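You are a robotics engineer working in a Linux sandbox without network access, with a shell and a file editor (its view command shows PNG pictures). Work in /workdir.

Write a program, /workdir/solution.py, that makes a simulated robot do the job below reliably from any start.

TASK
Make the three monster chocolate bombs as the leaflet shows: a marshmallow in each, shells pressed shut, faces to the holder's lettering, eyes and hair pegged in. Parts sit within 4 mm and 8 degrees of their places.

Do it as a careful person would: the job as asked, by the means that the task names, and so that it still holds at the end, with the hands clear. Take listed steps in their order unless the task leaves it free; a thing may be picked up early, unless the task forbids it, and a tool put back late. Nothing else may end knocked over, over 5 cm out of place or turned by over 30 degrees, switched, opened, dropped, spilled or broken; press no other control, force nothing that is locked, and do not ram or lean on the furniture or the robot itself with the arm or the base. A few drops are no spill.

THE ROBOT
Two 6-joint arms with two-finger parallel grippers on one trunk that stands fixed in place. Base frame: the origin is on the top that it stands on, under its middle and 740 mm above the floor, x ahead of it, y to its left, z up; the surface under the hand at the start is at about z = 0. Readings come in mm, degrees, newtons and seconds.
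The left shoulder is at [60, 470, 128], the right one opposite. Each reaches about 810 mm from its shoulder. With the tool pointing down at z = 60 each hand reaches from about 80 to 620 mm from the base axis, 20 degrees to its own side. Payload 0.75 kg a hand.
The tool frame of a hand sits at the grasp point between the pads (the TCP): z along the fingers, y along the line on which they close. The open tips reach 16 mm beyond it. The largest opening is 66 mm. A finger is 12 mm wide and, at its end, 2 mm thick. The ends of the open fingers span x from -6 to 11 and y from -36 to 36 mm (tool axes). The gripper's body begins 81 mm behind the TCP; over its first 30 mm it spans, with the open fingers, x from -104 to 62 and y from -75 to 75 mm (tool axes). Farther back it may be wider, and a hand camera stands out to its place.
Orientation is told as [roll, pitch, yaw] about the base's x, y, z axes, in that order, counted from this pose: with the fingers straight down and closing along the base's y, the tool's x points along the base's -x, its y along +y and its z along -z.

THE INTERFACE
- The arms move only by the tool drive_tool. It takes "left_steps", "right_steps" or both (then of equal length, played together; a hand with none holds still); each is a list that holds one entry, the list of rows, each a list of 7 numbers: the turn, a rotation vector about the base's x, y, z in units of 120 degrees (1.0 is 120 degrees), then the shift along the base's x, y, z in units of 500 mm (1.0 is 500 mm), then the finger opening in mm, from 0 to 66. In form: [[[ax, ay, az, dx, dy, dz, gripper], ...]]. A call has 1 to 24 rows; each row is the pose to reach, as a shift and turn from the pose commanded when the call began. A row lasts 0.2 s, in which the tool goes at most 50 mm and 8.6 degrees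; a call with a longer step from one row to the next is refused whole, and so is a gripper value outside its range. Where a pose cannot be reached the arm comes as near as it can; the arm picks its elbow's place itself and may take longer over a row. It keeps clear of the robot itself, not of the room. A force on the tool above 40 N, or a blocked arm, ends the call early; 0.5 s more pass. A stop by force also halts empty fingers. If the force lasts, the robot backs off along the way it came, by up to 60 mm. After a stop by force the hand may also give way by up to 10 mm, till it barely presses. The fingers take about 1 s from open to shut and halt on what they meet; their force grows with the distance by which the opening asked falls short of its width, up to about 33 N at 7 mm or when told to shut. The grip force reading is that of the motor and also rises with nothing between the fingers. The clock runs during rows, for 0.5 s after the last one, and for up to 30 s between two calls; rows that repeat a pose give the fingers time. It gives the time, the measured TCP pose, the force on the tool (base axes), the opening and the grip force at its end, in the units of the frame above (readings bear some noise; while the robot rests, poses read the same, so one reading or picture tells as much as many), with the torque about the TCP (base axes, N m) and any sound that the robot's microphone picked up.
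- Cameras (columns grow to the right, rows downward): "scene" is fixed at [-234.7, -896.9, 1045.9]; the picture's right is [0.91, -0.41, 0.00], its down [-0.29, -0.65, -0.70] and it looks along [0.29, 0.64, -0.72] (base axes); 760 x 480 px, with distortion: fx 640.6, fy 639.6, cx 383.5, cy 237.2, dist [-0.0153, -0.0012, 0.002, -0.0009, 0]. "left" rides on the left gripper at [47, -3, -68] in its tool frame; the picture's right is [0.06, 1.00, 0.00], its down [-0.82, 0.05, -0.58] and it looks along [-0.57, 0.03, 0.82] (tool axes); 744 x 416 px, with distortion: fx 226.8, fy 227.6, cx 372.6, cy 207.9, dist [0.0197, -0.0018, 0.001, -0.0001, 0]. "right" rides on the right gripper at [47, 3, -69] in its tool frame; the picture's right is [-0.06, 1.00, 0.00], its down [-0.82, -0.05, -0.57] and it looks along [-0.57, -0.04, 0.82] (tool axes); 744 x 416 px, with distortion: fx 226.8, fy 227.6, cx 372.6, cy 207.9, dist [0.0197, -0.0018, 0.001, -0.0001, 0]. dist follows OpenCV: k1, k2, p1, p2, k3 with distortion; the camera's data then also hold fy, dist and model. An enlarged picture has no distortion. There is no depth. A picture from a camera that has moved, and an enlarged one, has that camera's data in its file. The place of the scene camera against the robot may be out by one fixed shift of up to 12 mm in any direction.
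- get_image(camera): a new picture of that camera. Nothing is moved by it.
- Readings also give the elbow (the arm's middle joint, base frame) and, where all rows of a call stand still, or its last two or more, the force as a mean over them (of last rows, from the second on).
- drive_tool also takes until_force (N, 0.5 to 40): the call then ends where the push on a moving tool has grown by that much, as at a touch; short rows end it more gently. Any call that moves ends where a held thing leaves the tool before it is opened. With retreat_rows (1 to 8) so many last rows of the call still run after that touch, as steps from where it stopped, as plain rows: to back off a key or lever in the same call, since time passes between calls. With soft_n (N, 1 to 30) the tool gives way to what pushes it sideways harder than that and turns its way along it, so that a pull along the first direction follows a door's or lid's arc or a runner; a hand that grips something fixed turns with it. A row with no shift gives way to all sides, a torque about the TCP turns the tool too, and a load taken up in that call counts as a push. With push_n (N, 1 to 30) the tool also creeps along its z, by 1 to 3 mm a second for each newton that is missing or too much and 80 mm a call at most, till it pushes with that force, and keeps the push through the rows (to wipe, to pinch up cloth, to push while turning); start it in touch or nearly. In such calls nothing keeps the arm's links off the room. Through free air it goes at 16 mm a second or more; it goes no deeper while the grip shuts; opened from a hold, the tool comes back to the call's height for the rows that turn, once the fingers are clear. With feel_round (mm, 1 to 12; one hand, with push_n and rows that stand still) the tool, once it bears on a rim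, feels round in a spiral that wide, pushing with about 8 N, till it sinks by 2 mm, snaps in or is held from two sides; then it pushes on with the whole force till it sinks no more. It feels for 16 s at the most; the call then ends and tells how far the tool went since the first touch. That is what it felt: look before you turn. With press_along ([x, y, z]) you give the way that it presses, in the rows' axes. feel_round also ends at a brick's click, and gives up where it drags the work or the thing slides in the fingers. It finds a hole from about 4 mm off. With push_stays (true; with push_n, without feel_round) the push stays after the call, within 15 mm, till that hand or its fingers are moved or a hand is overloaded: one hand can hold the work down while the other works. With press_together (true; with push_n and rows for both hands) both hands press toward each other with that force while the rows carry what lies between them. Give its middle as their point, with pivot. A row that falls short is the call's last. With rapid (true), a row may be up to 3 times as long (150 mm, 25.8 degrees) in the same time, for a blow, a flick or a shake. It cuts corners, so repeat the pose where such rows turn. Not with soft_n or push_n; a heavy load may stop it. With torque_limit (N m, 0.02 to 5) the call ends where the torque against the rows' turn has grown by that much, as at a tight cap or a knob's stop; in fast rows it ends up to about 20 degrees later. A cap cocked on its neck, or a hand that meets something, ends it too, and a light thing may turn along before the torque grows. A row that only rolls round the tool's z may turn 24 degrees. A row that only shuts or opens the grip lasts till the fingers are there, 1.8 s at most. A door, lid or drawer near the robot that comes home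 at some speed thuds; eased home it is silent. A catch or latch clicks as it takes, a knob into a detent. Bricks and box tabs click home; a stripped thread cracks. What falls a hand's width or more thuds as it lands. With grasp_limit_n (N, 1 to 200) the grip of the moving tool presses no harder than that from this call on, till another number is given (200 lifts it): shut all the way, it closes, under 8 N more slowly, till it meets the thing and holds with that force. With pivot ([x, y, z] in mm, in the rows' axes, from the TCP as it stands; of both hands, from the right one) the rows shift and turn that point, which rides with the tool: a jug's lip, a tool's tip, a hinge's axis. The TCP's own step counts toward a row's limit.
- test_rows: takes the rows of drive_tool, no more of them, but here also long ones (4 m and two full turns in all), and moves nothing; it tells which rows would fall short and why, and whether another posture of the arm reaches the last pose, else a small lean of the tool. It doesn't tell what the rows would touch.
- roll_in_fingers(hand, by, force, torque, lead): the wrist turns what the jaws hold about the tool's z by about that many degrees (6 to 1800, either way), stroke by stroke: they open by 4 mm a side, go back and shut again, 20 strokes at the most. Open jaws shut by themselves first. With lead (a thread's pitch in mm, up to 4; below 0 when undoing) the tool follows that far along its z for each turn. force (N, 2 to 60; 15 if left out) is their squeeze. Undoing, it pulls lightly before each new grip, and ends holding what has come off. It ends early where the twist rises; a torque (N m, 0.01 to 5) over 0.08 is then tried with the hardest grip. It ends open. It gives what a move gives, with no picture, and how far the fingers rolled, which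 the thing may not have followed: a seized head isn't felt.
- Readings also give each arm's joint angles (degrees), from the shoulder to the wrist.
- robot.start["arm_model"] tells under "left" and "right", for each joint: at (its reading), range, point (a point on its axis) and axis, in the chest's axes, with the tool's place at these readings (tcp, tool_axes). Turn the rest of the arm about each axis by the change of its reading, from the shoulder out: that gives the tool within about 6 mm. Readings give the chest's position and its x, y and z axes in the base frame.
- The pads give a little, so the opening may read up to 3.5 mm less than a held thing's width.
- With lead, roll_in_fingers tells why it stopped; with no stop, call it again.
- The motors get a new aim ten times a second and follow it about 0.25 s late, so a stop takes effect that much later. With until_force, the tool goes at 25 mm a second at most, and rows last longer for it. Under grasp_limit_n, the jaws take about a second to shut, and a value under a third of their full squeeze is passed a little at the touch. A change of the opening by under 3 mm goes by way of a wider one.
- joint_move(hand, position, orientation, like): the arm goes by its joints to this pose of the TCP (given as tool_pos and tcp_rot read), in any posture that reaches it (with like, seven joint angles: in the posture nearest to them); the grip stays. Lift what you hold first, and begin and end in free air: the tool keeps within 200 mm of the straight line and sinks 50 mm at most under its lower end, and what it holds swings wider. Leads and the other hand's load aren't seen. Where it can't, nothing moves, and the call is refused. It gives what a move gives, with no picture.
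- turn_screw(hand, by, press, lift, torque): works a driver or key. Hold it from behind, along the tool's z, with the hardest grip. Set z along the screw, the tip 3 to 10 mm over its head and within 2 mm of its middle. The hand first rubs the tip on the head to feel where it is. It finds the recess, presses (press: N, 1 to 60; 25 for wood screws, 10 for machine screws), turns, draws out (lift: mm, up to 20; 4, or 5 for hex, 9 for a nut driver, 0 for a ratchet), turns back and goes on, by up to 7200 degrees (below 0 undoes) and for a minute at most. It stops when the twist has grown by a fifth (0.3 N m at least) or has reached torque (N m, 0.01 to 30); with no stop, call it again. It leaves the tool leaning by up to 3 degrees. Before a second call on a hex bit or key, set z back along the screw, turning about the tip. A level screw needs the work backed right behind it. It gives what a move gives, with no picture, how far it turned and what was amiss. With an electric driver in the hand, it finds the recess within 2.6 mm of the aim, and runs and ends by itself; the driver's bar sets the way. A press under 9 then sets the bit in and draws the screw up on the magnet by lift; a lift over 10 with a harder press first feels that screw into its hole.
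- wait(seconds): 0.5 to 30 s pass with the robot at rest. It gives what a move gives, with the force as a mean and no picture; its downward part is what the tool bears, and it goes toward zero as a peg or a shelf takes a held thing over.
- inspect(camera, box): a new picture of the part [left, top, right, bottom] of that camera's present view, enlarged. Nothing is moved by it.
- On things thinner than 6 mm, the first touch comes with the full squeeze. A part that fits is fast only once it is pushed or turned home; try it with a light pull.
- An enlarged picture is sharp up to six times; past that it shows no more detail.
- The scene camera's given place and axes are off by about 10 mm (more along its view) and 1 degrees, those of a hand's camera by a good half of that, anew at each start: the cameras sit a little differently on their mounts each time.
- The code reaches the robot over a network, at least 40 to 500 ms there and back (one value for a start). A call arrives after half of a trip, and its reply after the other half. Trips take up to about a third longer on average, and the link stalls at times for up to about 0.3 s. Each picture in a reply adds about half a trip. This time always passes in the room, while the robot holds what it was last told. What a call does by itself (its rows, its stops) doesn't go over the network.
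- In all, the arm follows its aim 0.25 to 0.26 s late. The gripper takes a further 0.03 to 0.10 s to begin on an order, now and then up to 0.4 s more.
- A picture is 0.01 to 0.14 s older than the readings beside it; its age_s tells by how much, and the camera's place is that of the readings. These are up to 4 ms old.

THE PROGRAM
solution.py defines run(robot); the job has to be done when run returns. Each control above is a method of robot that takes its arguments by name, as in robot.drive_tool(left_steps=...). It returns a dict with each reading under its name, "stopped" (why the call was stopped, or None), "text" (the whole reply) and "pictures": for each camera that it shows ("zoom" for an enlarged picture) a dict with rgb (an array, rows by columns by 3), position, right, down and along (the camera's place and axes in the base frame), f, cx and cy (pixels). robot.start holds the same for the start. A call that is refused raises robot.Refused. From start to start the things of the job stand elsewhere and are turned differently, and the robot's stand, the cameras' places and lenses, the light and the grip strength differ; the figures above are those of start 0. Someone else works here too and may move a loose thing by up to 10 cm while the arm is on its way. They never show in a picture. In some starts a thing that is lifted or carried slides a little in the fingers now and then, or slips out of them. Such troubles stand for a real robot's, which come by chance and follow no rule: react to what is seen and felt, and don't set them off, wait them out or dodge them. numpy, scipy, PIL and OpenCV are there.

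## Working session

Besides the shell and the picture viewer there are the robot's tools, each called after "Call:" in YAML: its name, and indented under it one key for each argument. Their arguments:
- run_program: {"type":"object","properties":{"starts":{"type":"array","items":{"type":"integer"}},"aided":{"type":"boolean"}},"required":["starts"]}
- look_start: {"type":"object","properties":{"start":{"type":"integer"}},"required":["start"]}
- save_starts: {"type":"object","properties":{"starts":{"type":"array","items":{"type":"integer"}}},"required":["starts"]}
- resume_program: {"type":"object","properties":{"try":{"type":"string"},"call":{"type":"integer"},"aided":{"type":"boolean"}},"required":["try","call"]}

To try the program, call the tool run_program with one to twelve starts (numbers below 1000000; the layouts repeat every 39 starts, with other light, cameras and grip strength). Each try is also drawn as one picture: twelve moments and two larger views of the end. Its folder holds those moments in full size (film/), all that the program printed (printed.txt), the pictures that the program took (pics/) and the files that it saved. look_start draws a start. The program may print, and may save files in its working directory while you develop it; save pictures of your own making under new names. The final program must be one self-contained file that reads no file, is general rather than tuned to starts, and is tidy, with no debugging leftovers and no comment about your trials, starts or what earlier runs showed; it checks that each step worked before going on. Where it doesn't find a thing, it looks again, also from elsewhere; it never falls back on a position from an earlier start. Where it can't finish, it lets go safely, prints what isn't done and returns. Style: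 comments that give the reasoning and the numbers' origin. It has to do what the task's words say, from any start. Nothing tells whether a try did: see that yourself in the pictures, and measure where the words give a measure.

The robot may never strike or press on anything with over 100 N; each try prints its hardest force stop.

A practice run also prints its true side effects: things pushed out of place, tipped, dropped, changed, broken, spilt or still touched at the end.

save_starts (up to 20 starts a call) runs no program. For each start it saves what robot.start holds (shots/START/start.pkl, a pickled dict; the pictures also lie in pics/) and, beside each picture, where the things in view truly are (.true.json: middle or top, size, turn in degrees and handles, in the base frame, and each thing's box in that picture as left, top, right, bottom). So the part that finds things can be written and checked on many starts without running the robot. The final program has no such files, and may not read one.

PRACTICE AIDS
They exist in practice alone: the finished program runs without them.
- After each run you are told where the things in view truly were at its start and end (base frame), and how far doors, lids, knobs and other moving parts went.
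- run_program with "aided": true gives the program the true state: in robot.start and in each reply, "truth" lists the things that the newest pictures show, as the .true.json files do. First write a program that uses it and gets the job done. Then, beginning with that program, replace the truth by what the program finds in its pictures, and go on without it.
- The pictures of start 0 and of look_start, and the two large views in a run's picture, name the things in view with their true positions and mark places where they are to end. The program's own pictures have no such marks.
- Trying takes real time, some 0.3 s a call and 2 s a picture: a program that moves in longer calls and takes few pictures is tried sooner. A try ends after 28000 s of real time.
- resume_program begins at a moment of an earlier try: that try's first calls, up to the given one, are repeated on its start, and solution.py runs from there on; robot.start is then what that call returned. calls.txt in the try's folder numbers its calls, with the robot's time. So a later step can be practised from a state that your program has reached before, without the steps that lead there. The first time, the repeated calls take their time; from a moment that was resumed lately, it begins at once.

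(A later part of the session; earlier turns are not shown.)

```bash
cd /workdir; cat src/a_geom.py src/b_arm.py src/c_view.py
```

```text
"""Builds three monster chocolate bombs with two soft arms and their hand cameras.

Lengths are in mm, angles in degrees, forces in N. A pose is a 4 x 4 matrix in the base frame.
"""
from collections import namedtuple
from contextlib import suppress

import cv2
import numpy as np
from scipy.optimize import least_squares, linear_sum_assignment
from scipy.spatial.transform import Rotation

X, Y, Z = np.eye(3)


class Trouble(Exception):
    """A step did not work out; the caller may look again and retry it."""


# ---------------------------------------------------------------- geometry

def norm(v):
    return np.linalg.norm(v, axis=-1)


def unit(v):
    return np.asarray(v, float) / np.maximum(norm(v), 1e-9)[..., None]


def angle(a, b):
    return np.degrees(np.arccos(np.clip((unit(a) * unit(b)).sum(-1), -1, 1)))


def wrap(degrees):
    return (degrees + 180) % 360 - 180


def shift(p):
    """The pose(s) that only move by p."""
    p = np.asarray(p, float)
    T = np.broadcast_to(np.eye(4), p.shape[:-1] + (4, 4)).copy()
    T[..., :3, 3] = p
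    return T


def turn(axis, degrees=1.0):
    """The pose(s) that only turn, by the rotation vector axis * degrees."""
    v = np.radians(np.asarray(degrees, float)[..., None] * axis)
    T = shift(0 * v)
    T[..., :3, :3] = Rotation.from_rotvec(v.reshape(-1, 3)).as_matrix().reshape(v.shape + (3,))
    return T


def inverse(T):
    return np.linalg.inv(T)


def place(T):
    return T[..., :3, 3]


def axis_of(T):
    return T[..., :3, 2]


def apply(T, points):
    """Points (n x 3) given in the frame(s) T, told in the outer frame."""
    return np.asarray(points, float) @ np.swapaxes(T[..., :3, :3], -1, -2) + T[..., None, :3, 3]


def rotation_between(A, B):
    return Rotation.from_matrix(B[..., :3, :3] @ np.swapaxes(A[..., :3, :3], -1, -2)).as_rotvec(degrees=True)


def twist_between(A, B):
    return np.r_[place(B) - place(A), rotation_between(A, B)]


def leverage(levers, normals):
    """How far points move along their normals per mm of shift and per degree of turn."""
    return np.c_[normals, np.radians(np.cross(levers, normals))]


def nudged(T, twist):
    """T moved by twist[:3] and turned about its own origin by twist[3:], both in base axes."""
    return shift(place(T) + twist[:3]) @ turn(twist[3:]) @ shift(-place(T)) @ T


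def tipped_to(T, direction):
    """T turned about its origin, the shortest way, till its z runs along direction."""
    hinge = np.cross(axis_of(T), direction)
    hinge = unit(hinge) if norm(hinge) > 1e-6 else T[:3, 0]
    return nudged(T, np.r_[0, 0, 0, hinge * angle(axis_of(T), direction)])


def heading(v):
    return np.degrees(np.arctan2(v[..., 1], v[..., 0]))


def downward(yaw, pitch=0.0):
    """Tool turn with the fingers down; a positive pitch swings the camera over them."""
    return turn(Z, yaw) @ turn(Y, np.add(pitch, 180))


def ring(radius, height, count=48, centre=(0, 0)):
    a = np.arange(count) * 2 * np.pi / count
    return np.c_[centre[0] + radius * np.cos(a), centre[1] + radius * np.sin(a), np.full(count, height)]


def grid(*axes):
    return np.stack(np.meshgrid(*axes, indexing='ij'), -1).reshape(-1, len(axes)).astype(float)


# ---------------------------------------------------------------- the arms

# Link lengths as robot.start["arm_model"] gives them.
UPPER_ARM = np.array([59.5, 0, 300])
FOREARM = 300.0
WRIST_TO_TCP = 199.85
# Joint ranges less room for lag; elbow and wrist also stay off their stretched positions.
JOINT_LOW = np.array([-150, -98, 25, -120, 14, -166])
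JOINT_HIGH = np.array([150, 65, 165, 120, 120, 166])
# Measured on the arm: degrees that a joint yields per N m, and that friction holds it back.
COMPLIANCE = np.array([0.6, 0.2, 0.2, 1.0, 0.8, 1.0])
FRICTION = np.array([0.2, 0.5, 0.42, 0.13, 0.17, 0.3])
SAG_SHARE = 0.7
OPEN = 66.0
# Friction alone shows as up to 4 N in the upward force of a free descent; this much is a touch.
TOUCH = 6.0
# The middle of the fingers' ends in the tool frame, as the hand camera shows them.
TIP = np.array([3.5, 0, 16.0])


class Chain:
    """Kinematics of one arm. A posture is its six joint angles; the third of the seven read is fixed."""

    def __init__(self, hand):
        self.side = -1 if hand == 'left' else 1
        self.base = shift([60.0, -470.0 * self.side, 128.0])

    def frames(self, q):
        """The frames of the six joints and of the tool, for one or many postures."""
        q = np.moveaxis(np.asarray(q, float), -1, 0)
        steps = (self.base @ turn(Z, self.side * q[0]), turn(Y, q[1]),
                 shift(UPPER_ARM) @ turn(Y, q[2]), shift(FOREARM * Z) @ turn(Z, self.side * q[3]),
                 turn(Y, q[4]), turn(Z, self.side * q[5]), shift(WRIST_TO_TCP * Z))
        frames = [steps[0]]
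        for step in steps[1:]:
            frames.append(frames[-1] @ step)
        return frames

    def forward(self, q):
        return self.frames(q)[-1]

    def solve(self, T):
        """The elbow-up posture(s) for tool pose(s) T; NaN where out of reach."""
        T = inverse(self.base) @ T
        wrist = place(T) - WRIST_TO_TCP * axis_of(T)
        span, upper = norm(wrist), norm(UPPER_ARM)
        waist, slope = heading(wrist), angle(wrist, Z)
        with np.errstate(invalid='ignore'):
            at_shoulder = np.degrees(np.arccos((upper**2 + span**2 - FOREARM**2) / (2 * upper * span)))
            at_wrist = np.degrees(np.arccos((FOREARM**2 + span**2 - upper**2) / (2 * FOREARM * span)))
        lift, fore = slope - at_shoulder - angle(UPPER_ARM, Z), slope + at_wrist
        M = turn(Y, -np.nan_to_num(fore)) @ turn(Z, -waist) @ T
        return np.stack([self.side * waist, lift, fore - lift, self.side * heading(axis_of(M)),
                         angle(axis_of(M), Z), self.side * heading(M[..., 2, :2] * [-1, 1])], -1)

    def leeway(self, q):
        """Degrees to the nearest joint limit; below 0 where the posture is not to be had."""
        return np.nan_to_num(np.minimum(q - JOINT_LOW, JOINT_HIGH - q).min(-1), nan=-99)

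    def jacobian(self, q, point=None):
        """Shift of a point (default: the TCP) and turn of the tool per degree of each joint."""
        frames = self.frames(q)
        point = place(frames[-1]) if point is None else point
        axes = np.array([F[:3, 1] if j in (1, 2, 4) else self.side * F[:3, 2] for j, F in enumerate(frames[:6])])
        levers = point - np.array([place(F) for F in frames[:6]])
        return np.c_[np.radians(np.cross(axes, levers)), axes].T

    def give(self, q, point, force):
        """Degrees by which each joint yields to a force at a point."""
        return COMPLIANCE * (np.degrees(self.jacobian(q, point)[:3].T) @ force) / 1000

    def sag(self, q):
        """Yield under the weights of upper arm, forearm and hand (N, fitted to the readings)."""
        frames = self.frames(q)
        weights = ((1, 0.7 * UPPER_ARM, 8), (2, 170 * Z, 8.3), (5, [-15, 0, 75], 8.8))
        return SAG_SHARE * sum(self.give(q, apply(frames[j], [at])[0], -weight * Z) * (np.arange(6) <= j)
                               for j, at, weight in weights)


class Arm(Chain):
    """The true arm, with moves that allow for its sag and friction.

    self.told is the arm that the readings describe; the true one differs by its joints' zero
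    errors, the place of its base and the mount of its camera, which are all calibrated.
    """

    def __init__(self, robot, hand):
        super().__init__(hand)
        self.robot, self.hand, self.told = robot, hand, Chain(hand)
        self.zero_error = np.zeros(6)
        self.take(robot.start)
        self.told_mount = inverse(self.told.forward(self.read)) @ camera_pose(robot.start['pictures'][hand])
        self.mount = self.finger_mount = self.told_mount
        self.opening = float(np.clip(self.gap, 0, OPEN))
        self.aim = self.read - self.sag(self.read)
        self.bias, self.lead = np.zeros((2, 6))
        self.snapped = False
        self.lens = robot.start['pictures'][hand]

    def take(self, reply):
        """Keep the readings. The TCP's place is read finer than the joints, so it refines them."""
        q = np.delete(reply[self.hand + '_joint angles'], 2)
        J = self.told.jacobian(q)[:3]
        miss = reply[self.hand + '_tool_pos'] - place(self.told.forward(q))
        self.read = q + J.T @ np.linalg.solve(J @ J.T + np.eye(3), miss)
        self.gap = reply[self.hand + '_finger_gap']
        self.force = np.array(reply.get(self.hand + '_mean force') or reply[self.hand + '_contact_force'])

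    @property
    def joints(self):
        return self.read + self.zero_error

    @property
    def pose(self):
        return self.forward(self.joints)

    @property
    def tip(self):
        return apply(self.pose, [TIP])[0]

    @property
    def touching(self):
        return self.force[2] > TOUCH

    def send(self, aims, opening=None, **options):
        """Drive through postures of the motors' aim, 24 rows a call, and listen for a snap."""
        self.opening = self.opening if opening is None else float(np.clip(opening, 0, OPEN))
        for first in range(0, len(aims), 24):
            start, poses = self.told.forward(self.aim), self.told.forward(aims[first:first + 24])
            rows = np.c_[rotation_between(start, poses) / 120, (place(poses) - place(start)) / 500,
                         np.full(len(poses), self.opening)]
            try:
                reply = self.robot.drive_tool(**{self.hand + '_steps': [rows.tolist()]}, **options)
            except self.robot.Refused as refusal:
                raise Trouble(f'a move was refused: {refusal}') from refusal
            self.take(reply)
            self.snapped |= any(line.startswith('heard') and 'snap' in line for line in reply['text'].splitlines())
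            # After a stop the robot takes the measured pose as its aim.
            self.aim = self.read.copy() if reply['stopped'] else np.array(aims[first:first + 24][-1])
            if reply['stopped']:
                raise Trouble(reply['stopped'])
            if 'out of reach' in reply['text']:
                # The robot's aim has stayed where the arm got to.
                self.aim = self.read - self.sag(self.read) + self.bias + self.lead
                raise Trouble(f'the {self.hand} arm fell short of a pose')

    def rows_through(self, aims, pace):
        """Rows from the present aim through these aims, easing in and out.

        At pace 1 a row goes 46 mm or 8 degrees, just inside what the robot accepts.
        """
        corners = np.array([self.aim, *aims])
        fine = np.concatenate([np.linspace(a, b, 24) for a, b in zip(corners, corners[1:])])
        poses = self.forward(fine)
        steps = np.maximum(norm(np.diff(place(poses), axis=0)) / 46,
                           norm(rotation_between(poses[:-1], poses[1:])) / 8)
        along = np.r_[0, np.cumsum(steps + 1e-9)] / pace
        count = int(np.ceil(along[-1]))
        speeds = np.r_[0.5, np.ones(count - 1), 0.5, 0.2] if along[-1] > 0.6 else np.ones(1)
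        stations = np.cumsum(speeds) / speeds.sum() * along[-1]
        return np.array([np.interp(stations, along, column) for column in fine.T]).T

    def drive(self, postures, opening=None, pace=1.0, push=None):
        """Go through true postures. push is the force with which the fingertips are to bear down.

        Each joint is aimed ahead by its sag and by its friction in the direction it is to go.
        What is left over after a free move is learnt as a bias for the next one.
        """
        before, aims = self.read, []
        lead = np.clip(self.aim - self.read + self.sag(self.read) - self.bias, -FRICTION, FRICTION)
        for q in np.array(postures) - self.zero_error:
            travel = q - before
            lead = np.clip(lead + 12 * FRICTION * travel, -FRICTION, FRICTION)
            aims.append(q - self.sag(q) + lead + self.bias)
            before = q
        if push:
            aims[-1] = aims[-1] + self.give(postures[-1], self.tip, -push * Z)
        rows, self.lead = self.rows_through(aims, pace), lead
        self.send(np.r_[rows, np.tile(rows[-1], (1 if push is None else 2, 1))], opening)
        if push is None and not self.touching:
            lag = self.aim - self.read + self.sag(self.read) - self.bias
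            expected = np.where(abs(travel) > 0.2, lead, np.clip(lag, -FRICTION, FRICTION))
            bias = self.bias + 0.75 * (lag - expected)
            # No joint is off by more than 3 degrees; any excess is an error in the aim as kept here.
            self.bias = np.clip(bias, -3, 3)
            self.aim = self.aim - (bias - self.bias)

    def reach(self, T):
        q = self.solve(T)
        if self.leeway(q) < -4:
            raise Trouble(f"a place is out of the {self.hand} arm's reach")
        return q

    def posture_near(self, T):
        """The posture for a tool pose close by, sparing the joints that move least exactly.

        Waist and roll make no short moves, and shoulder and elbow no short ones back. The other
        joints make up for them at the fingertips, at the price of a slight turn.
        """
        q = self.reach(T)
        back = (q - self.joints) * self.lead < 0
        still = (abs(q - self.joints) < 0.8) & [True, back[1], back[2], False, False, True]
        J = self.jacobian(q, apply(T, [TIP])[0]) * np.array([1, 1, 1, 0.3, 0.3, 0.3])[:, None]
        change = np.where(still, self.joints - q, 0)
        change[~still] = np.linalg.lstsq(J[:, ~still], -J @ change, rcond=None)[0]
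        return q + change

    def miss(self, T):
        return apply(T, [TIP])[0] - self.tip

    def above(self, T):
        return -self.miss(T)[2]

    def nudge(self, miss):
        """Make good a sideways miss of the fingertips with the wrist alone, which has the least friction."""
        wrist = [3, 4]
        J = self.jacobian(self.joints, self.tip)[:2, wrist]
        change = np.zeros(6)
        change[wrist] = np.clip(np.linalg.solve(J.T @ J + 0.3 * np.eye(2), J.T @ miss[:2]), -1.5, 1.5)
        turned = change * self.lead < 0
        ahead = np.where(turned, np.clip(6 * change, -1, 1) * FRICTION, 0)
        self.lead = self.lead + 2 * ahead
        self.send([self.aim + change + ahead] * 2)

    def descend(self, T, tolerance):
        """Come down onto a pose in ever shorter steps, each making good the last one's error.

        The first step ends straight down, so that all joints have taken up their friction in
        the right sense. A touch ends the descent.
        """
        self.drive([self.reach(shift(height * Z) @ T) for height in (25, 12.5)], pace=0.45)
        for height in (4.5, 0, 0):
            if not self.touching and self.above(T) > height + 1.3:
                self.drive([self.posture_near(shift(height * Z) @ T)], pace=0.12)
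        for _ in range(4):
            if not self.touching and norm(self.miss(T)[:2]) > tolerance:
                self.nudge(self.miss(T))
        self.ease()

    def bear_down(self, T, force):
        """Go down to a pose and up to 5 mm past it, till the hand bears with this force or a snap is heard."""
        push = 0
        for _ in range(12):
            height = self.above(T)
            if self.force[2] > force or push > force + 9 or height < -5 or self.snapped:
                break
            self.drive([self.posture_near(shift((height - np.clip(height, 0, 4)) * Z) @ T)], pace=0.1, push=push)
            push += 3 * (height - self.above(T) < 1.5)
        self.ease()

    def ease(self):
        """Stop pressing on whatever the hand touches."""
        if self.touching:
            self.drive([self.joints], pace=0.2, push=0)

    def grip(self, opening, **options):
        """Move only the fingers."""
        self.send([self.aim] * 3, opening, **options)


def camera_pose(picture):
    T = shift(picture['position'])
    T[:3, :3] = Rotation.from_matrix(np.transpose([picture[k] for k in ('right', 'down', 'along')])).as_matrix()
    return T


# ---------------------------------------------------------------- pictures and edges

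# Channels are weighted sums of log R, G, B, so brightness and colour cast only add a constant.
LIGHT = (0.33, 0.34, 0.33)
DARK = (-0.33, -0.34, -0.33)
WHITE = (1.4, 0, -0.4)
BLUE = (-1, 0, 1)
WARM = (1, 0, -1)
TINTS = {'green': (-1, 2, -1), 'orange': WARM, 'purple': (1, -2, 1)}
# A white part is lighter than the ground where lit and darker where shaded, so any change counts.
ANY = ((0.58, 0, 0), (0, 0.58, 0), (0, 0, 0.58))


def step_between(inner, outer, channel):
    return norm(inner - outer) if channel is ANY else inner - outer


def finger_section(back, gap):
    """Corners of the +y finger's cross-section, so far behind its 9.8 x 1.4 end, in the tool frame."""
    return TIP + np.array([[x, gap / 2 + y, -back] for x in (4.9 + 0.204 * back, -4.9 - 0.363 * back)
                           for y in (0.103 * back, 1.43 + 0.444 * back)])


def sample(image, pixels, method=cv2.INTER_LINEAR):
    """Values of an image at an array of pixel positions; 0 outside it."""
    flat = np.clip(pixels, -9, 9999).astype(np.float32).reshape(-1, 2)
    padded = np.r_[flat, np.zeros((-len(flat) % 256 + 256, 2), np.float32)].reshape(-1, 256, 2)
    values = cv2.remap(image, padded, None, method)
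    return values.reshape((-1,) + image.shape[2:])[:len(flat)].reshape(pixels.shape[:-1] + image.shape[2:])


class View:
    """A hand camera's picture, free of distortion, and the place that it was taken from."""

    def __init__(self, picture, arm):
        self.rgb, self.f = picture['rgb'], picture['f']
        self.centre = np.array([picture['cx'], picture['cy']])
        self.filled = np.pad(np.ones(np.subtract(self.rgb.shape[:2], 4), np.uint8), 2)
        if 'dist' in picture:
            lens, ideal = (np.array([[self.f, 0, picture['cx']], [0, fy, picture['cy']], [0, 0, 1]])
                           for fy in (picture['fy'], self.f))
            self.rgb, self.filled = (cv2.undistort(image, lens, np.array(picture['dist']), None, ideal)
                                     for image in (self.rgb, self.filled))
        # Free fingers stand where they were told to, which is surer than their reading.
        self.arm, self.gap = arm, arm.opening if abs(arm.gap - arm.opening) < 1.2 else arm.gap
        # The camera's place tells how the arm has crept since its joints were read.
        creep = twist_between(arm.told.forward(arm.read), camera_pose(picture) @ inverse(arm.told_mount))
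        self.read = arm.read + np.linalg.lstsq(arm.told.jacobian(arm.read), creep, rcond=0.005)[0]
        self.channels = {}
        self.locate()

    def locate(self):
        """Apply the arm's present calibration, and mask what its fingers hide."""
        self.tool = self.arm.forward(self.read + self.arm.zero_error)
        self.pose = self.tool @ self.arm.mount
        self.clear = self.filled.copy()
        # Behind its taper a finger swells toward the camera.
        root = grid([-30, 21], self.gap / 2 + np.array([3, 24]), [-36])
        knuckle = grid([-30, 31], self.gap / 2 + np.array([3, 60]), [-48, -62])
        for side in (1, -1):
            for piece in (np.r_[finger_section(0, self.gap), finger_section(48, self.gap)],
                          np.r_[finger_section(40, self.gap), root], np.r_[root, knuckle]):
                self.hide(apply(self.tool, piece * [1, side, 1]), 0.5)

    def hide(self, points, margin):
        """Mask the outline of a convex thing, widened by so many mm."""
        outline = cv2.convexHull(np.clip(self.project(points), -9999, 9999).astype(np.int32))
        cv2.fillConvexPoly(self.clear, outline, 0)
        cv2.polylines(self.clear, [outline], True, 0, int(2 * margin * self.f / 90) + 2)

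    def channel(self, weights):
        if weights not in self.channels:
            smooth = cv2.GaussianBlur(self.rgb.astype(np.float32), (0, 0), 0.6 + self.f / 1500)
            self.channels[weights] = np.log(smooth + 8) @ np.float32(weights)
        return self.channels[weights]

    def local(self, points):
        return (points - place(self.pose)) @ self.pose[:3, :3]

    def project(self, points):
        local = self.local(np.asarray(points, float))
        return local[..., :2] / np.maximum(local[..., 2:], 2) * self.f + self.centre

    def sees(self, points):
        return sample(self.clear, self.project(points), cv2.INTER_NEAREST) > 0

    def values(self, weights, points):
        return sample(self.channel(weights), self.project(points))


class Edges:
    """Model points, each paired with the edge that a picture shows nearest to it.

    An edge and the camera span a plane, on which the model point ought to lie. planes holds
    their normals in the camera's frame, so a misfit comes out in mm at the thing itself.
    """

    def __init__(self, view, T, points, outward, weights, channel, reach, mask=None):
        world = apply(T, points)
        pixels, depth = view.project(world), np.maximum(view.local(world)[:, 2], 2)
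        spacing = np.maximum(reach * view.f / depth / 8, 0.5 + view.f / 2000)
        stations = np.arange(-10, 11)
        lines = pixels[:, None] + (spacing[:, None] * stations)[..., None] * outward[:, None]
        beside = (outward[:, ::-1] * [1, -1])[:, None] * (1 + view.f / 1000)
        profile = sum(sample(view.channel(channel), lines + k * beside) for k in (-1, 0, 1)) / 3
        shown = sample(view.clear if mask is None else mask, lines, cv2.INTER_NEAREST) > 0
        drop = step_between(profile[:, :-2], profile[:, 2:], channel) * shown[:, :-2] * shown[:, 2:]
        peak = (drop[:, 1:-1] >= drop[:, :-2]) & (drop[:, 1:-1] >= drop[:, 2:])
        nearness = np.exp(-0.5 * (stations[2:-2] * (spacing * depth / view.f)[:, None] / (0.7 * reach)) ** 2)
        best = np.argmax(np.sqrt(np.maximum(drop[:, 1:-1], 0)) * peak * nearness, 1)
        before, at, after = (drop[np.arange(len(best)), best + k] for k in range(3))
        offset = best - 8 + np.clip((before - after) / np.minimum(2 * (before - 2 * at + after), -1e-9), -0.5, 0.5)
        found = (pixels + (offset * spacing)[:, None] * outward - view.centre) / view.f
        planes = np.c_[outward, -(outward * found).sum(1)]
        keep = shown[:, 8:13].all(1) & (depth > 15)
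        self.view, self.points, self.planes = view, points[keep], unit(planes[keep])
        self.worth = weights[keep]
        # A step of 2 % in the channel is grain; from 8 % on it is a sure edge.
        self.weights = self.worth * np.clip((at[keep] - 0.02) / 0.06, 0, 1)

    def misfit(self, T, camera=None):
        camera = self.view.pose if camera is None else camera
        return (((apply(T, self.points) - place(camera)) @ camera[:3, :3]) * self.planes).sum(1)


def along_line(view, T, line, spacing):
    """Evenly spaced points of a model's polyline, with its left-hand normals in the picture."""
    pixels = view.project(apply(T, line))
    length = np.r_[0, np.cumsum(norm(np.diff(line, axis=0)) + 1e-9)]
    stations = np.arange(spacing / 2, length[-1], spacing)
    piece = np.searchsorted(length, stations) - 1
    points = np.array([np.interp(stations, length, column) for column in line.T]).T
    return points, unit(np.diff(pixels, axis=0))[piece][:, ::-1] * [1, -1]


class Shape:
    """A thing as convex pieces, which give its outline, and marks drawn on it.

    A mark is (polyline, channel, weight, facing): seen from where facing points, the line runs
    clockwise round the area that is the stronger in that channel. With no facing it lies on a
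    ball about the origin. A weight, and the trust in the outline, may be a function of the
    points and the camera's place.
    """

    def __init__(self, pieces, channel, spacing, marks=(), trust=1.0):
        self.pieces, self.channel, self.spacing, self.marks = pieces, channel, spacing, marks
        self.trust = trust
        self.points = np.concatenate(pieces)

    def outline(self, view, T):
        hulls = [piece[cv2.convexHull(np.float32(view.project(apply(T, piece))), returnPoints=False)[:, 0]]
                 for piece in self.pieces]
        corners = [view.project(apply(T, hull)) for hull in hulls]
        found = []
        for i, hull in enumerate(hulls):
            points, outward = along_line(view, T, np.r_[hull, hull[:1]], self.spacing)
            pixels, free = view.project(apply(T, points)), np.ones(len(points), bool)
            for other in corners[:i] + corners[i + 1:]:
                sides = unit(np.roll(other, -1, 0) - other)[:, ::-1] * [1, -1]
                free &= ((pixels[:, None] - other) * sides).sum(2).max(1) > 2
            found.append((points[free], outward[free]))
        return [np.concatenate(part) for part in zip(*found)]

    def lines(self, view, T):
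        """The edges that this view should show: points, outward normals, weights and channel."""
        eye = apply(inverse(T), [place(view.pose)])[0]
        found = [(*self.outline(view, T), self.trust, self.channel)]
        for line, channel, weight, facing in self.marks:
            spacing = min(self.spacing, norm(np.diff(line, axis=0)).sum() / 20)
            points, outward = along_line(view, T, line, spacing)
            seen = angle(points if facing is None else facing, eye - points) < 72
            if seen.any():
                found.append((points[seen], outward[seen], weight, channel))
        return [(points, outward, weight(points, eye) if callable(weight) else np.full(len(points), weight), channel)
                for points, outward, weight, channel in found]

    def edges(self, view, T, reach):
        return [Edges(view, T, *line, reach) for line in self.lines(view, T)]


def fit(shape, T, views, reaches, spread, prior=None, slack=0.0):
    """Pull pose T onto the edges in the views. Returns the pose and the share of edges that agree.

    spread is how far the pose may plausibly lie from the prior (three shifts and three turns in
    base axes, or a 6 x 6 covariance). Each view before the last may be off by slack mm.
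    """
    prior = T if prior is None else prior
    count = 6 + 3 * (len(views) - 1)
    stiffness = np.eye(count) / max(slack, 0.01) ** 2
    stiffness[:6, :6] = np.diag(1 / np.square(spread)) if np.ndim(spread) == 1 else np.linalg.inv(spread)
    offsets, agreement = np.zeros((len(views), 3)), 0.0
    for reach in reaches:
        found = [(i, edges) for i, view in enumerate(views) for edges in shape.edges(view, shift(offsets[i]) @ T, reach)]
        weights, worth = (np.concatenate([getattr(edges, name) for _, edges in found]) for name in ('weights', 'worth'))
        if weights.sum() < 6:
            return T, 0.0
        for _ in range(4):
            misfit = np.concatenate([edges.misfit(shift(offsets[i]) @ T) for i, edges in found])
            rows = []
            for i, edges in found:
                normals = edges.planes @ edges.view.pose[:3, :3].T
                rows.append(np.c_[leverage(edges.points @ T[:3, :3].T, normals), np.kron(np.eye(len(views))[i, :-1], normals)])
            J = np.concatenate(rows)
            # An edge point is good to about 0.25 mm; those far from the rest count little.
            pull = weights / (1 + (misfit / (0.3 * reach)) ** 2) / (0.25**2 + (0.2 * reach) ** 2)
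            state = np.r_[twist_between(prior, T), offsets[:-1].ravel()]
            step = -np.linalg.solve(J.T @ (J * pull[:, None]) + stiffness, J.T @ (pull * misfit) + stiffness @ state)
            T = nudged(T, step[:6])
            offsets[:-1] += step[6:].reshape(-1, 3)
        agreement = (weights / (1 + (misfit / (0.35 * reach)) ** 4)).sum() / worth.sum()
    return T, agreement



def contrast(shape, T, view, shifts, width):
    """For each shift of pose T: how strongly the picture steps across the model's edges.

    Returns the sum over the edge points in view and their count; width is the tolerance in mm.
    """
    total, count = np.zeros((2, len(shifts)))
    for points, outward, weights, channel in shape.lines(view, T):
        world = apply(T, points)
        across = outward * (width * view.f / np.maximum(view.local(world)[:, 2:], 15))
        pixels = view.project(world + shifts[:, None])
        shown = weights * np.minimum(*(sample(view.clear, pixels + k * across, cv2.INTER_NEAREST) for k in (-1, 1)))
        step = step_between(*(sample(view.channel(channel), pixels + k * across) for k in (-1, 1)), channel)
        total, count = total + (np.tanh(step / 0.25) * shown).sum(1), count + shown.sum(1)
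    return np.array([total, count])
```

```bash
cd /workdir; cat src/d_shapes.py src/e_calib.py src/f_world.py
```

```text
# ---------------------------------------------------------------- the things, as measured from pictures

MAT_TOP = 12.0
SHELL = 27.5
CASE_PITCH = 85.0
# The leaflet's order, from the left as one reads the holder's lettering.
COLOURS = ('green', 'orange', 'purple')


def box(length, width, low, high):
    return grid([-length / 2, length / 2], [-width / 2, width / 2], [low, high])


def lathe(*profile, count=48, centre=(0, 0)):
    """Points of a round piece from its (radius, height) profile."""
    return np.concatenate([ring(radius, height, count, centre) for radius, height in profile])


def circle(radius, height, centre=(0, 0)):
    """A closed line round a disc that faces up."""
    points = ring(radius, height, 48, centre)[::-1]
    return np.r_[points, points[:1]]


def rectangle(length, width, height):
    return np.array([[x * length / 2, y * width / 2, height] for x, y in ((1, 1), (1, -1), (-1, -1), (-1, 1), (1, 1))])


def slab(length, width, height, channel, spacing, marks=()):
    """A flat box, matched by its top. An edge with a side wall in view is the less sure one."""
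    half = np.array([length, width]) / 2

    def trust(points, eye):
        on_edge = abs(points[:, :2]) > half - 0.01
        wall_shows = (on_edge & (np.sign(points[:, :2]) * eye[:2] > half)).any(1)
        return np.where(wall_shows, 0.15, 1.0)
    shape = Shape([box(length, width, 0, 0)], channel, spacing, marks, trust=trust)
    shape.size = np.array([length, width, height])
    return shape


# Holder: origin on top of its plate, x along the cases, the lettering on the -y side.
CASES = np.array([k * CASE_PITCH * X for k in (-1, 0, 1)])
HOLDER = slab(259.5, 99.3, 12, WARM, 7)
LETTERING = box(156, 19, 0, 0) - 41.5 * Y
BOARD_HOLES = grid([-48.2, 0, 48.2], [-42, 0, 42], [0])
BOARD = slab(137, 125.5, 13, WARM, 7, [(circle(2.5, 0, hole), DARK, 1.0, Z) for hole in BOARD_HOLES])
MAT = slab(327.3, 777.5, MAT_TOP, BLUE, 20)
# The leaflet is an A3 sheet that leans back; its origin is the middle of its lower edge.
LEAFLET_LEAN = turn(Y, -61) @ shift([148.5, 0, 0])
LEAFLET = slab(297, 420, 6, LIGHT, 12)

# Parts: z runs along the axis as in the finished bomb. The origin is the foot, for a face its equator.
PEG_LENGTH = 8.0
PEG = lathe((1.2, 0), (2.5, 2), (2.5, 8), count=16)
EYE = Shape([lathe((7.1, 8), (7.45, 8.5), (7.45, 15), (5.5, 17)), PEG], ANY, 1.0,
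            [(circle(3.5, 17.1), DARK, 1.0, Z)])


def side_on(eye):
    """0 for a tuft seen from above, where its glossy cup mirrors the ground; 1 from 45 degrees on."""
    return np.clip((angle(eye, Z) - 25) / 20, 0, 1)


def tuft_outline(points, eye):
    """The hair is ragged, and the cup's lower edge shows only from the side."""
    return np.select([points[:, 2] > 15.5, points[:, 2] < 14], [0.4, 0.1 + 0.9 * side_on(eye)], 1.0)


def tuft_rim(points, eye):
    """From above, the cup's dark rim shows on the side where no hair hides it."""
    return (points[:, :2] @ eye[:2] > 0) * (1 - side_on(eye))


TUFT = Shape([lathe((7.35, 8), (7.35, 15.3)), lathe((5.9, 15.3), (6.4, 22.6)), PEG], DARK, 1.0,
             [(circle(7.1, 15.3), DARK, tuft_rim, Z)], tuft_outline)
MARSHMALLOW = Shape([lathe((9.2, 0), (10.5, 1.4), (10.9, 7), (10.9, 13), (10.5, 18.6), (9.2, 20))], ANY, 1.3)

BOWL_HEIGHT = 23.0
LIP = 5.0
# Where the pegs go, from a face's origin with x toward its mouth: two eyes and the hair.
SOCKETS = np.array([[4.3, 9.5, 28.4], [4.3, -9.5, 28.4], [-13.2, 0, 28.4]])


def on_dome(x, y):
    """The middle of a line of icing on a face, given as seen from above."""
    return np.c_[x, y, np.sqrt((SHELL + 0.8) ** 2 - x**2 - y**2)]


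def stroke(line, half_width, weight):
    """The two edges of a dark line on a face, as marks."""
    side = half_width * unit(np.cross(np.gradient(line, axis=0), line))
    return [(edge, DARK, weight, None) for edge in (line - side, (line + side)[::-1])]


MOUTH = on_dome(18.76 - 1.5 * np.cos(np.linspace(0, 5 * np.pi, 41)), np.linspace(11, -11, 41))
SCAR = on_dome(np.linspace(-13.9, -1.9, 9), np.linspace(-15.5, -18.5, 9))
STITCHES = [on_dome(np.linspace(x, x - 1.25, 4), np.linspace(y, y - 4.5, 4)) for x, y in ((-9.6, -14.45), (-4.55, -15.6))]


def dome(sign, height):
    return lathe(*[(np.sqrt(SHELL**2 - h**2), sign * h) for h in height * np.sin(np.radians(np.arange(0, 91, 7.5)))], count=72)


def bowl_shape(colour):
    return Shape([dome(-1, BOWL_HEIGHT) + BOWL_HEIGHT * Z], TINTS[colour], 2.5,
                 [(circle(24.5, BOWL_HEIGHT), DARK, 0.5, Z)])


def face_shape(colour):
    bosses = [lathe((5.6, 20), (5.6, z), count=24, centre=(x, y)) for x, y, z in SOCKETS]
    icing = stroke(MOUTH, 0.9, 1.0) + stroke(SCAR, 0.7, 0.6) + [mark for line in STITCHES for mark in stroke(line, 0.65, 0.15)]
    return Shape([dome(1, SHELL), *bosses], TINTS[colour], 2.5, icing)


def hollow_shape(colour):
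    """A face seen from below: the lip that fits into the bottom shell rings its dark hollow."""
    return Shape([dome(1, SHELL), lathe((22.4, 0), (22.4, -5.5))], TINTS[colour], 2.5, [(circle(20.6, -5.5)[::-1], DARK, 1.0, -Z)])


DOMES = {colour: Shape([dome(1, SHELL)], TINTS[colour], 2.5) for colour in COLOURS}


def solid(radius, low, high, centre=(0, 0), hollow=0.0, rounding=0.0):
    """An upright cylinder, tube or ball for the clearance checks."""
    inner = hollow or -radius
    return np.array([*centre, (low + high) / 2, (radius + inner) / 2, (radius - inner) / 2, (high - low) / 2, rounding])


class Kind:
    """What the program knows of one sort of part.

    family is what it looks like from afar; rests are the tilts at which it can lie. grip gives
    the height at which the fingers cross its axis when they come from above it, at 45, 90 and
    135 degrees, and from its foot; force is the squeeze. usual is the share of its edges that
    agree in a sound match.
    """

    def __init__(self, name, family, shape, width, solids, rests, grip, force):
        self.name, self.family, self.shape, self.width, self.solids = name, family, shape, width, solids
        self.rests, self.grip, self.force = rests, grip, force
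        self.stands_for, self.rights_at = self, None
        self.faced = name.endswith('face shell')
        self.pegged = shape in (EYE, TUFT)
        self.usual = 0.7 if shape is TUFT else 0.78 if self.faced else 0.85
        self.foot, self.top = min(s[2] - s[5] for s in solids), shape.points[:, 2].max()
        self.middle = (self.foot + self.top) / 2 * Z
        self.bounds = lathe((width / 2 + 2, self.foot - 1), (width / 2 + 2, self.top + 1), count=12)

    def overturned(self, shape, rests, grip, rights_at):
        """The kind that stands for this one while it lies upside down; let go at the tilt rights_at, it falls upright."""
        kind = Kind(self.name + ', upside down,', self.family, shape, self.width, self.solids, rests, grip, self.force)
        kind.stands_for, kind.rights_at, kind.usual = self, rights_at, 0.85 if self.faced else 0.95
        return kind


EYES = Kind('eye', 'white', EYE, 15, [solid(7.5, 8, 18), solid(2.5, 0, 8)],
            (0, 52, 90, 123, 180), (11.7, 13.5, 11.5, 10, 12), 30)
TUFTS = Kind('hair tuft', 'dark', TUFT, 15, [solid(7.5, 8, 23), solid(2.5, 0, 8)],
             (0, 52, 90, 180), (11.7, 13.5, 12.5, 12, 13), 30)
MARSHMALLOWS = Kind('marshmallow', 'white', MARSHMALLOW, 22, [solid(11, 0, 20)], (0, 90), (14, 14, 10, 6, 6), 10)
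BOWLS = {colour: Kind(colour + ' bottom shell', colour, bowl_shape(colour), 55,
                      [solid(SHELL, 12, BOWL_HEIGHT, hollow=24), solid(24, 0, 12, hollow=18), solid(18, 0, 6)],
                      (0, 20, 35), (21, 24, 20, 20, 20), 12) for colour in COLOURS}
FACES = {colour: Kind(colour + ' face shell', colour, face_shape(colour), 55,
                      [solid(0, 0, 0, rounding=SHELL), solid(24, -LIP, 0)] + [solid(5.7, 20, z, (x, y)) for x, y, z in SOCKETS],
                      (0,), (0.8, 3, 4, 4, 4), 12) for colour in COLOURS}
KINDS = [*BOWLS.values(), MARSHMALLOWS, *FACES.values(), EYES, TUFTS]
# A shell that has fallen may lie upside down. A face's weight acts about 14 mm above its rim, so
# it rights itself from up to 63 degrees; a bottom shell rolls upright from more than 90.
OVERTURNED = ([FACES[colour].overturned(hollow_shape(colour), (143, 180), (2,) * 5, 57) for colour in COLOURS]
              + [BOWLS[colour].overturned(bowl_shape(colour), (180,), (15, 15, 15, 15, 18), 75) for colour in COLOURS])

# ---------------------------------------------------------------- calibration

def finger_edges(view, reach):
    """The outline of both fingers' ends, matched in an enlarged picture."""
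    end, back = finger_section(0, view.gap), finger_section(34, view.gap)
    outline = np.array([back[2], end[2], end[0], end[1], back[1]])
    found = []
    for line in (outline, outline[::-1] * [1, -1, 1]):
        points, outward = along_line(view, view.tool, line, 1.6)
        found.append(Edges(view, view.tool, points, outward, np.ones(len(points)), DARK, reach, mask=view.filled))
    return found


def find_mount(arm, views):
    """Find the camera's true place on the hand from the fingers, seen at two openings."""
    def pull(mount, reaches):
        for reach in reaches:
            arm.mount = mount
            for view in views:
                view.locate()
            found = [edges for view in views for edges in finger_edges(view, reach)]

            def misfits(twist):
                camera = nudged(mount, twist)
                away = rotation_between(arm.told_mount, camera)
                return np.concatenate([e.misfit(np.eye(4), camera) * e.weights for e in found] + [0.2 * away])
            result = least_squares(misfits, np.zeros(6), loss='cauchy', f_scale=0.15 * reach)
            mount = nudged(mount, result.x)
        weights = np.concatenate([edges.weights for edges in found])
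        return mount, np.mean(weights * (abs(result.fun[:-3]) < 0.15))

    # The mount can be 15 mm off, beyond the reach of the edge search: try shifts for contrast first.
    shifts = grid(*[np.arange(-18, 18.1, 1.5)] * 3)
    contrast = np.zeros(len(shifts))
    for view in views:
        end, back = finger_section(0, view.gap), finger_section(20, view.gap)
        rim = np.array([back[2], (back[2] + end[2]) / 2, end[2], end[0], (end[1] + back[1]) / 2, back[1]])
        away = np.array([[-1, -1, 0], [-1, -1, 0], [0, -1, 0.3], [1, -0.5, 1], [1.5, 1, 0], [1.5, 1, 0]])
        for side in (1, -1):
            outer, inner = (view.values(LIGHT, apply(view.tool, (rim + k * away) * [1, side, 1] - shifts[:, None]))
                            for k in (1.2, -1.2))
            contrast += np.clip((outer - inner) * (inner > 0), -0.2, 0.5).sum(1)
    arm.mount, agreement = pull(shift(shifts[np.argmax(contrast)]) @ arm.mount, (3, 2, 1.2, 0.7, 0.5))
    arm.finger_mount = arm.mount
    for view in views:
        view.locate()
    return agreement



def holder_score(view, T):
    """How much each of the poses T looks like a dark plate with three pale cases on the blue mat."""
    plate = np.r_[grid([-122, -42, 42, 122], [-25, 0, 25], [0]), grid([-120, -100, 100, 120], [-42, 42], [0])]
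    floors = np.concatenate([ring(13, 0, 4, centre) for centre in CASES])
    around = np.r_[grid(np.arange(-120, 121, 40), [-60, 60], [-6]), grid([-140, 140], [-35, 0, 35], [-6])]
    light, blue, shares = [], [], []
    for points in (plate, floors, around):
        pixels = view.project(apply(T, points))
        shown = sample(view.clear, pixels, cv2.INTER_NEAREST)
        shares.append(shown.mean(1))
        for means, channel in ((light, LIGHT), (blue, BLUE)):
            means.append((sample(view.channel(channel), pixels) * shown).sum(1) / np.maximum(shown.sum(1), 1))
    share = np.min(shares, 0)
    return share * (share > 0.4) * (np.minimum(light[1] - light[0], 1) + 2 * (blue[2] - np.maximum(blue[0], blue[1])))


def flat_poses(T, shifts, turns):
    """T moved along the table and turned about the vertical, in all combinations."""
    steps = grid(shifts[0], shifts[1], [0], turns)
    return shift(place(T) + steps[:, :3]) @ turn(Z, steps[:, 3] + heading(T[:3, 0]))


def match_holder(view, T):
    """The holder's edges in a view whose camera may still be some cm off; None if they are not there."""
    poses = flat_poses(T, [np.arange(-48, 49, 4)] * 2, np.arange(-12, 13, 3))
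    scores = holder_score(view, poses)
    T, agreement = fit(HOLDER, poses[scores.argmax()], [view], (10, 6, 4, 2, 1.5), [20, 20, 10, 3, 3, 5])
    edges = HOLDER.edges(view, T, 1.5)[0]
    return edges if scores.max() > 0.4 and agreement > 0.7 and edges.weights.sum() > 25 else None


def adjust(arms, poses, matches, reach):
    """Fit the arms' errors and the places of the slabs in poses to matches, a list of (shape, Edges).

    An arm has six zero errors and six each for base and mount; a slab has x, y and yaw.
    The spreads say how large each may plausibly be.
    """
    shapes = list(poses)
    spread = np.concatenate([[2.5] * 6 + [1.5] * 3 + [0.4] * 3 + [0.25] * 3 + [0.15] * 3] * len(arms) + [[50, 50, 20]] * len(shapes))
    for _ in range(4):
        normal = np.diag(1 / spread**2)
        errors = [np.r_[arm.zero_error, twist_between(arm.told.base, arm.base), twist_between(arm.finger_mount, arm.mount)]
                  for arm in arms]
        slope = normal @ np.r_[np.ravel(errors), np.zeros(3 * len(shapes))]
        for shape, edges in matches:
            view, T, arm = edges.view, poses[shape], edges.view.arm
            q = view.read + arm.zero_error
            tool = arm.forward(q)
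            camera = tool @ arm.mount
            points, normals = apply(T, edges.points), edges.planes @ camera[:3, :3].T
            at_camera, at_base, at_slab = (leverage(points - place(F), normals) for F in (camera, arm.base, T))
            J = np.zeros((len(points), len(spread)))
            first, last = 18 * arms.index(arm), 18 * len(arms) + 3 * shapes.index(shape)
            J[:, first:first + 18] = -np.c_[at_camera @ arm.jacobian(q, place(camera)), at_base,
                                            at_camera @ np.kron(np.eye(2), tool[:3, :3])]
            J[:, last:last + 3] = at_slab[:, [0, 1, 5]]
            # Edges are found to half a pixel, so the far ones tell less.
            grain = 0.3 + norm(points - place(camera)) / 450
            misfit = edges.misfit(T, camera)
            pull = edges.weights / (1 + (misfit / (reach * grain)) ** 2) / grain**2
            normal, slope = normal + J.T @ (J * pull[:, None]), slope + J.T @ (pull * misfit)
        steps = -np.linalg.solve(normal, slope)
        for arm, (zero, base, mount) in zip(arms, steps[:18 * len(arms)].reshape(-1, 3, 6)):
            arm.zero_error, arm.base, arm.mount = arm.zero_error + zero, nudged(arm.base, base), nudged(arm.mount, mount)
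        for shape, (x, y, yaw) in zip(shapes, steps[18 * len(arms):].reshape(-1, 3)):
            poses[shape] = nudged(poses[shape], np.array([x, y, 0, 0, 0, yaw]))


def tighten(arms, poses, views, reaches):
    """Match all slabs in all views and adjust, with an ever shorter reach."""
    for reach in reaches:
        for view in views:
            view.locate()
        matches = [(shape, shape.edges(view, T, reach)[0]) for shape, T in poses.items() for view in views]
        adjust(arms, poses, [match for match in matches if match[1].weights.sum() > 4], reach / 3)
    for view in views:
        view.locate()


def search(shape, T, views, shifts, turns, width, pivot=(0, 0, 0)):
    """The best of the poses T, shifted along the table and turned about the vertical, and its score."""
    shifts = grid(*shifts, [0])
    poses = [nudged(T @ shift(pivot), np.r_[0, 0, 0, 0, 0, yaw]) @ shift(np.negative(pivot)) for yaw in turns]
    sums = np.array([sum(contrast(shape, pose, view, shifts, width) for view in views) for pose in poses])
    scores = sums[:, 0] / np.maximum(sums[:, 1], 0.5 * sums[:, 1].max() + 1)
    i, k = np.unravel_index(scores.argmax(), scores.shape)
    return shift(shifts[k]) @ poses[i], scores.max()


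def lettering_forward(T, views):
    """The holder's pose, turned round if need be so that its white lettering lies on the -y side."""
    strips = apply(T @ turn(Z, [0, 180]), grid(np.arange(-72, 73, 2), np.arange(-47, -36, 2), [0]))
    lead = 0
    for view in views:
        shown = view.sees(strips).all(0) * (angle(place(view.pose) - place(T), Z) < 35)
        lead += np.subtract(*view.values(LIGHT, strips))[shown].sum()
    return T if lead > 0 else T @ turn(Z, 180)


# ---------------------------------------------------------------- the room

class Part:
    """A part and where it is. hold is its pose in the tool frame while a hand carries it."""

    def __init__(self, kind, pose):
        self.kind, self.pose, self.hold = kind, pose, None
        self.shut = False

    @property
    def centre(self):
        return apply(self.pose, [self.kind.middle])[0]


def outside(excess):
    """Signed distance from a box, given by how far a point lies beyond each pair of its walls."""
    return norm(np.maximum(excess, 0)) + np.minimum(excess.max(-1), 0)


def distance_to(solids, local):
    return np.min([outside(np.c_[abs(norm(local[:, :2] - (x, y)) - radius) - wide, abs(local[:, 2] - z) - high]) - rounding
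                   for x, y, z, radius, wide, high, rounding in solids], 0)


# The robot's shoulders and middle pole, as wide as its own guard takes them (mapped with test_rows).
ROBOT = [solid(r, 0, h, (60, y)) for y in (-470, 470) for r, h in ((120, 92), (72, 200))] + [solid(58, 0, 66), solid(36, 0, 400)]
PAPER_CASES = [solid(29.5, 0, 16, centre[:2], hollow=25) for centre in CASES]
# The part of the table that the arms can reach.
TABLE = np.array([[20, -540], [590, 540]])


class World:
    """Where the flat things (slabs) and the parts are known to be.

    spots are places yet to be examined; mishaps are tool poses at which something went wrong.
    """

    def __init__(self):
        self.slabs, self.parts, self.spots, self.mishaps = {}, [], [], []

    def floor(self, points):
        """Height of whatever flat top lies under these points."""
        height = np.zeros(np.shape(points)[:-1])
        for shape in (MAT, BOARD, HOLDER):
            T = self.slabs[shape]
            height[(abs(apply(inverse(T), points)[..., :2]) < shape.size[:2] / 2).all(-1)] = T[2, 3]
        return height

    def clearance(self, points, skip=()):
        """Distance of each point from the nearest obstacle, up to 40 mm."""
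        flat = points.reshape(-1, 3)
        gaps = np.minimum(flat[:, 2], 40)
        for shape, T in self.slabs.items():
            near = flat[:, 2] < apply(T, shape.points)[:, 2].max() + 40
            local = apply(inverse(T), flat[near]) + shape.size[2] / 2 * Z
            gaps[near] = np.minimum(gaps[near], outside(abs(local) - shape.size / 2))
        things = [([s], np.eye(4), s[:3], norm(s[4:6])) for s in ROBOT]
        things += [(PAPER_CASES, self.slabs[HOLDER], place(self.slabs[HOLDER]), 100)] * (HOLDER in self.slabs)
        things += [(part.kind.solids, part.pose, part.centre, part.kind.width / 2) for part in self.parts if part not in skip]
        for solids, T, centre, radius in things:
            near = np.flatnonzero(abs(flat[:, 1] - centre[1]) < radius + 40)
            near = near[norm(flat[near] - centre) < radius + 40]
            gaps[near] = np.minimum(gaps[near], distance_to(solids, apply(inverse(T), flat[near])))
        return gaps.reshape(points.shape[:-1])
```

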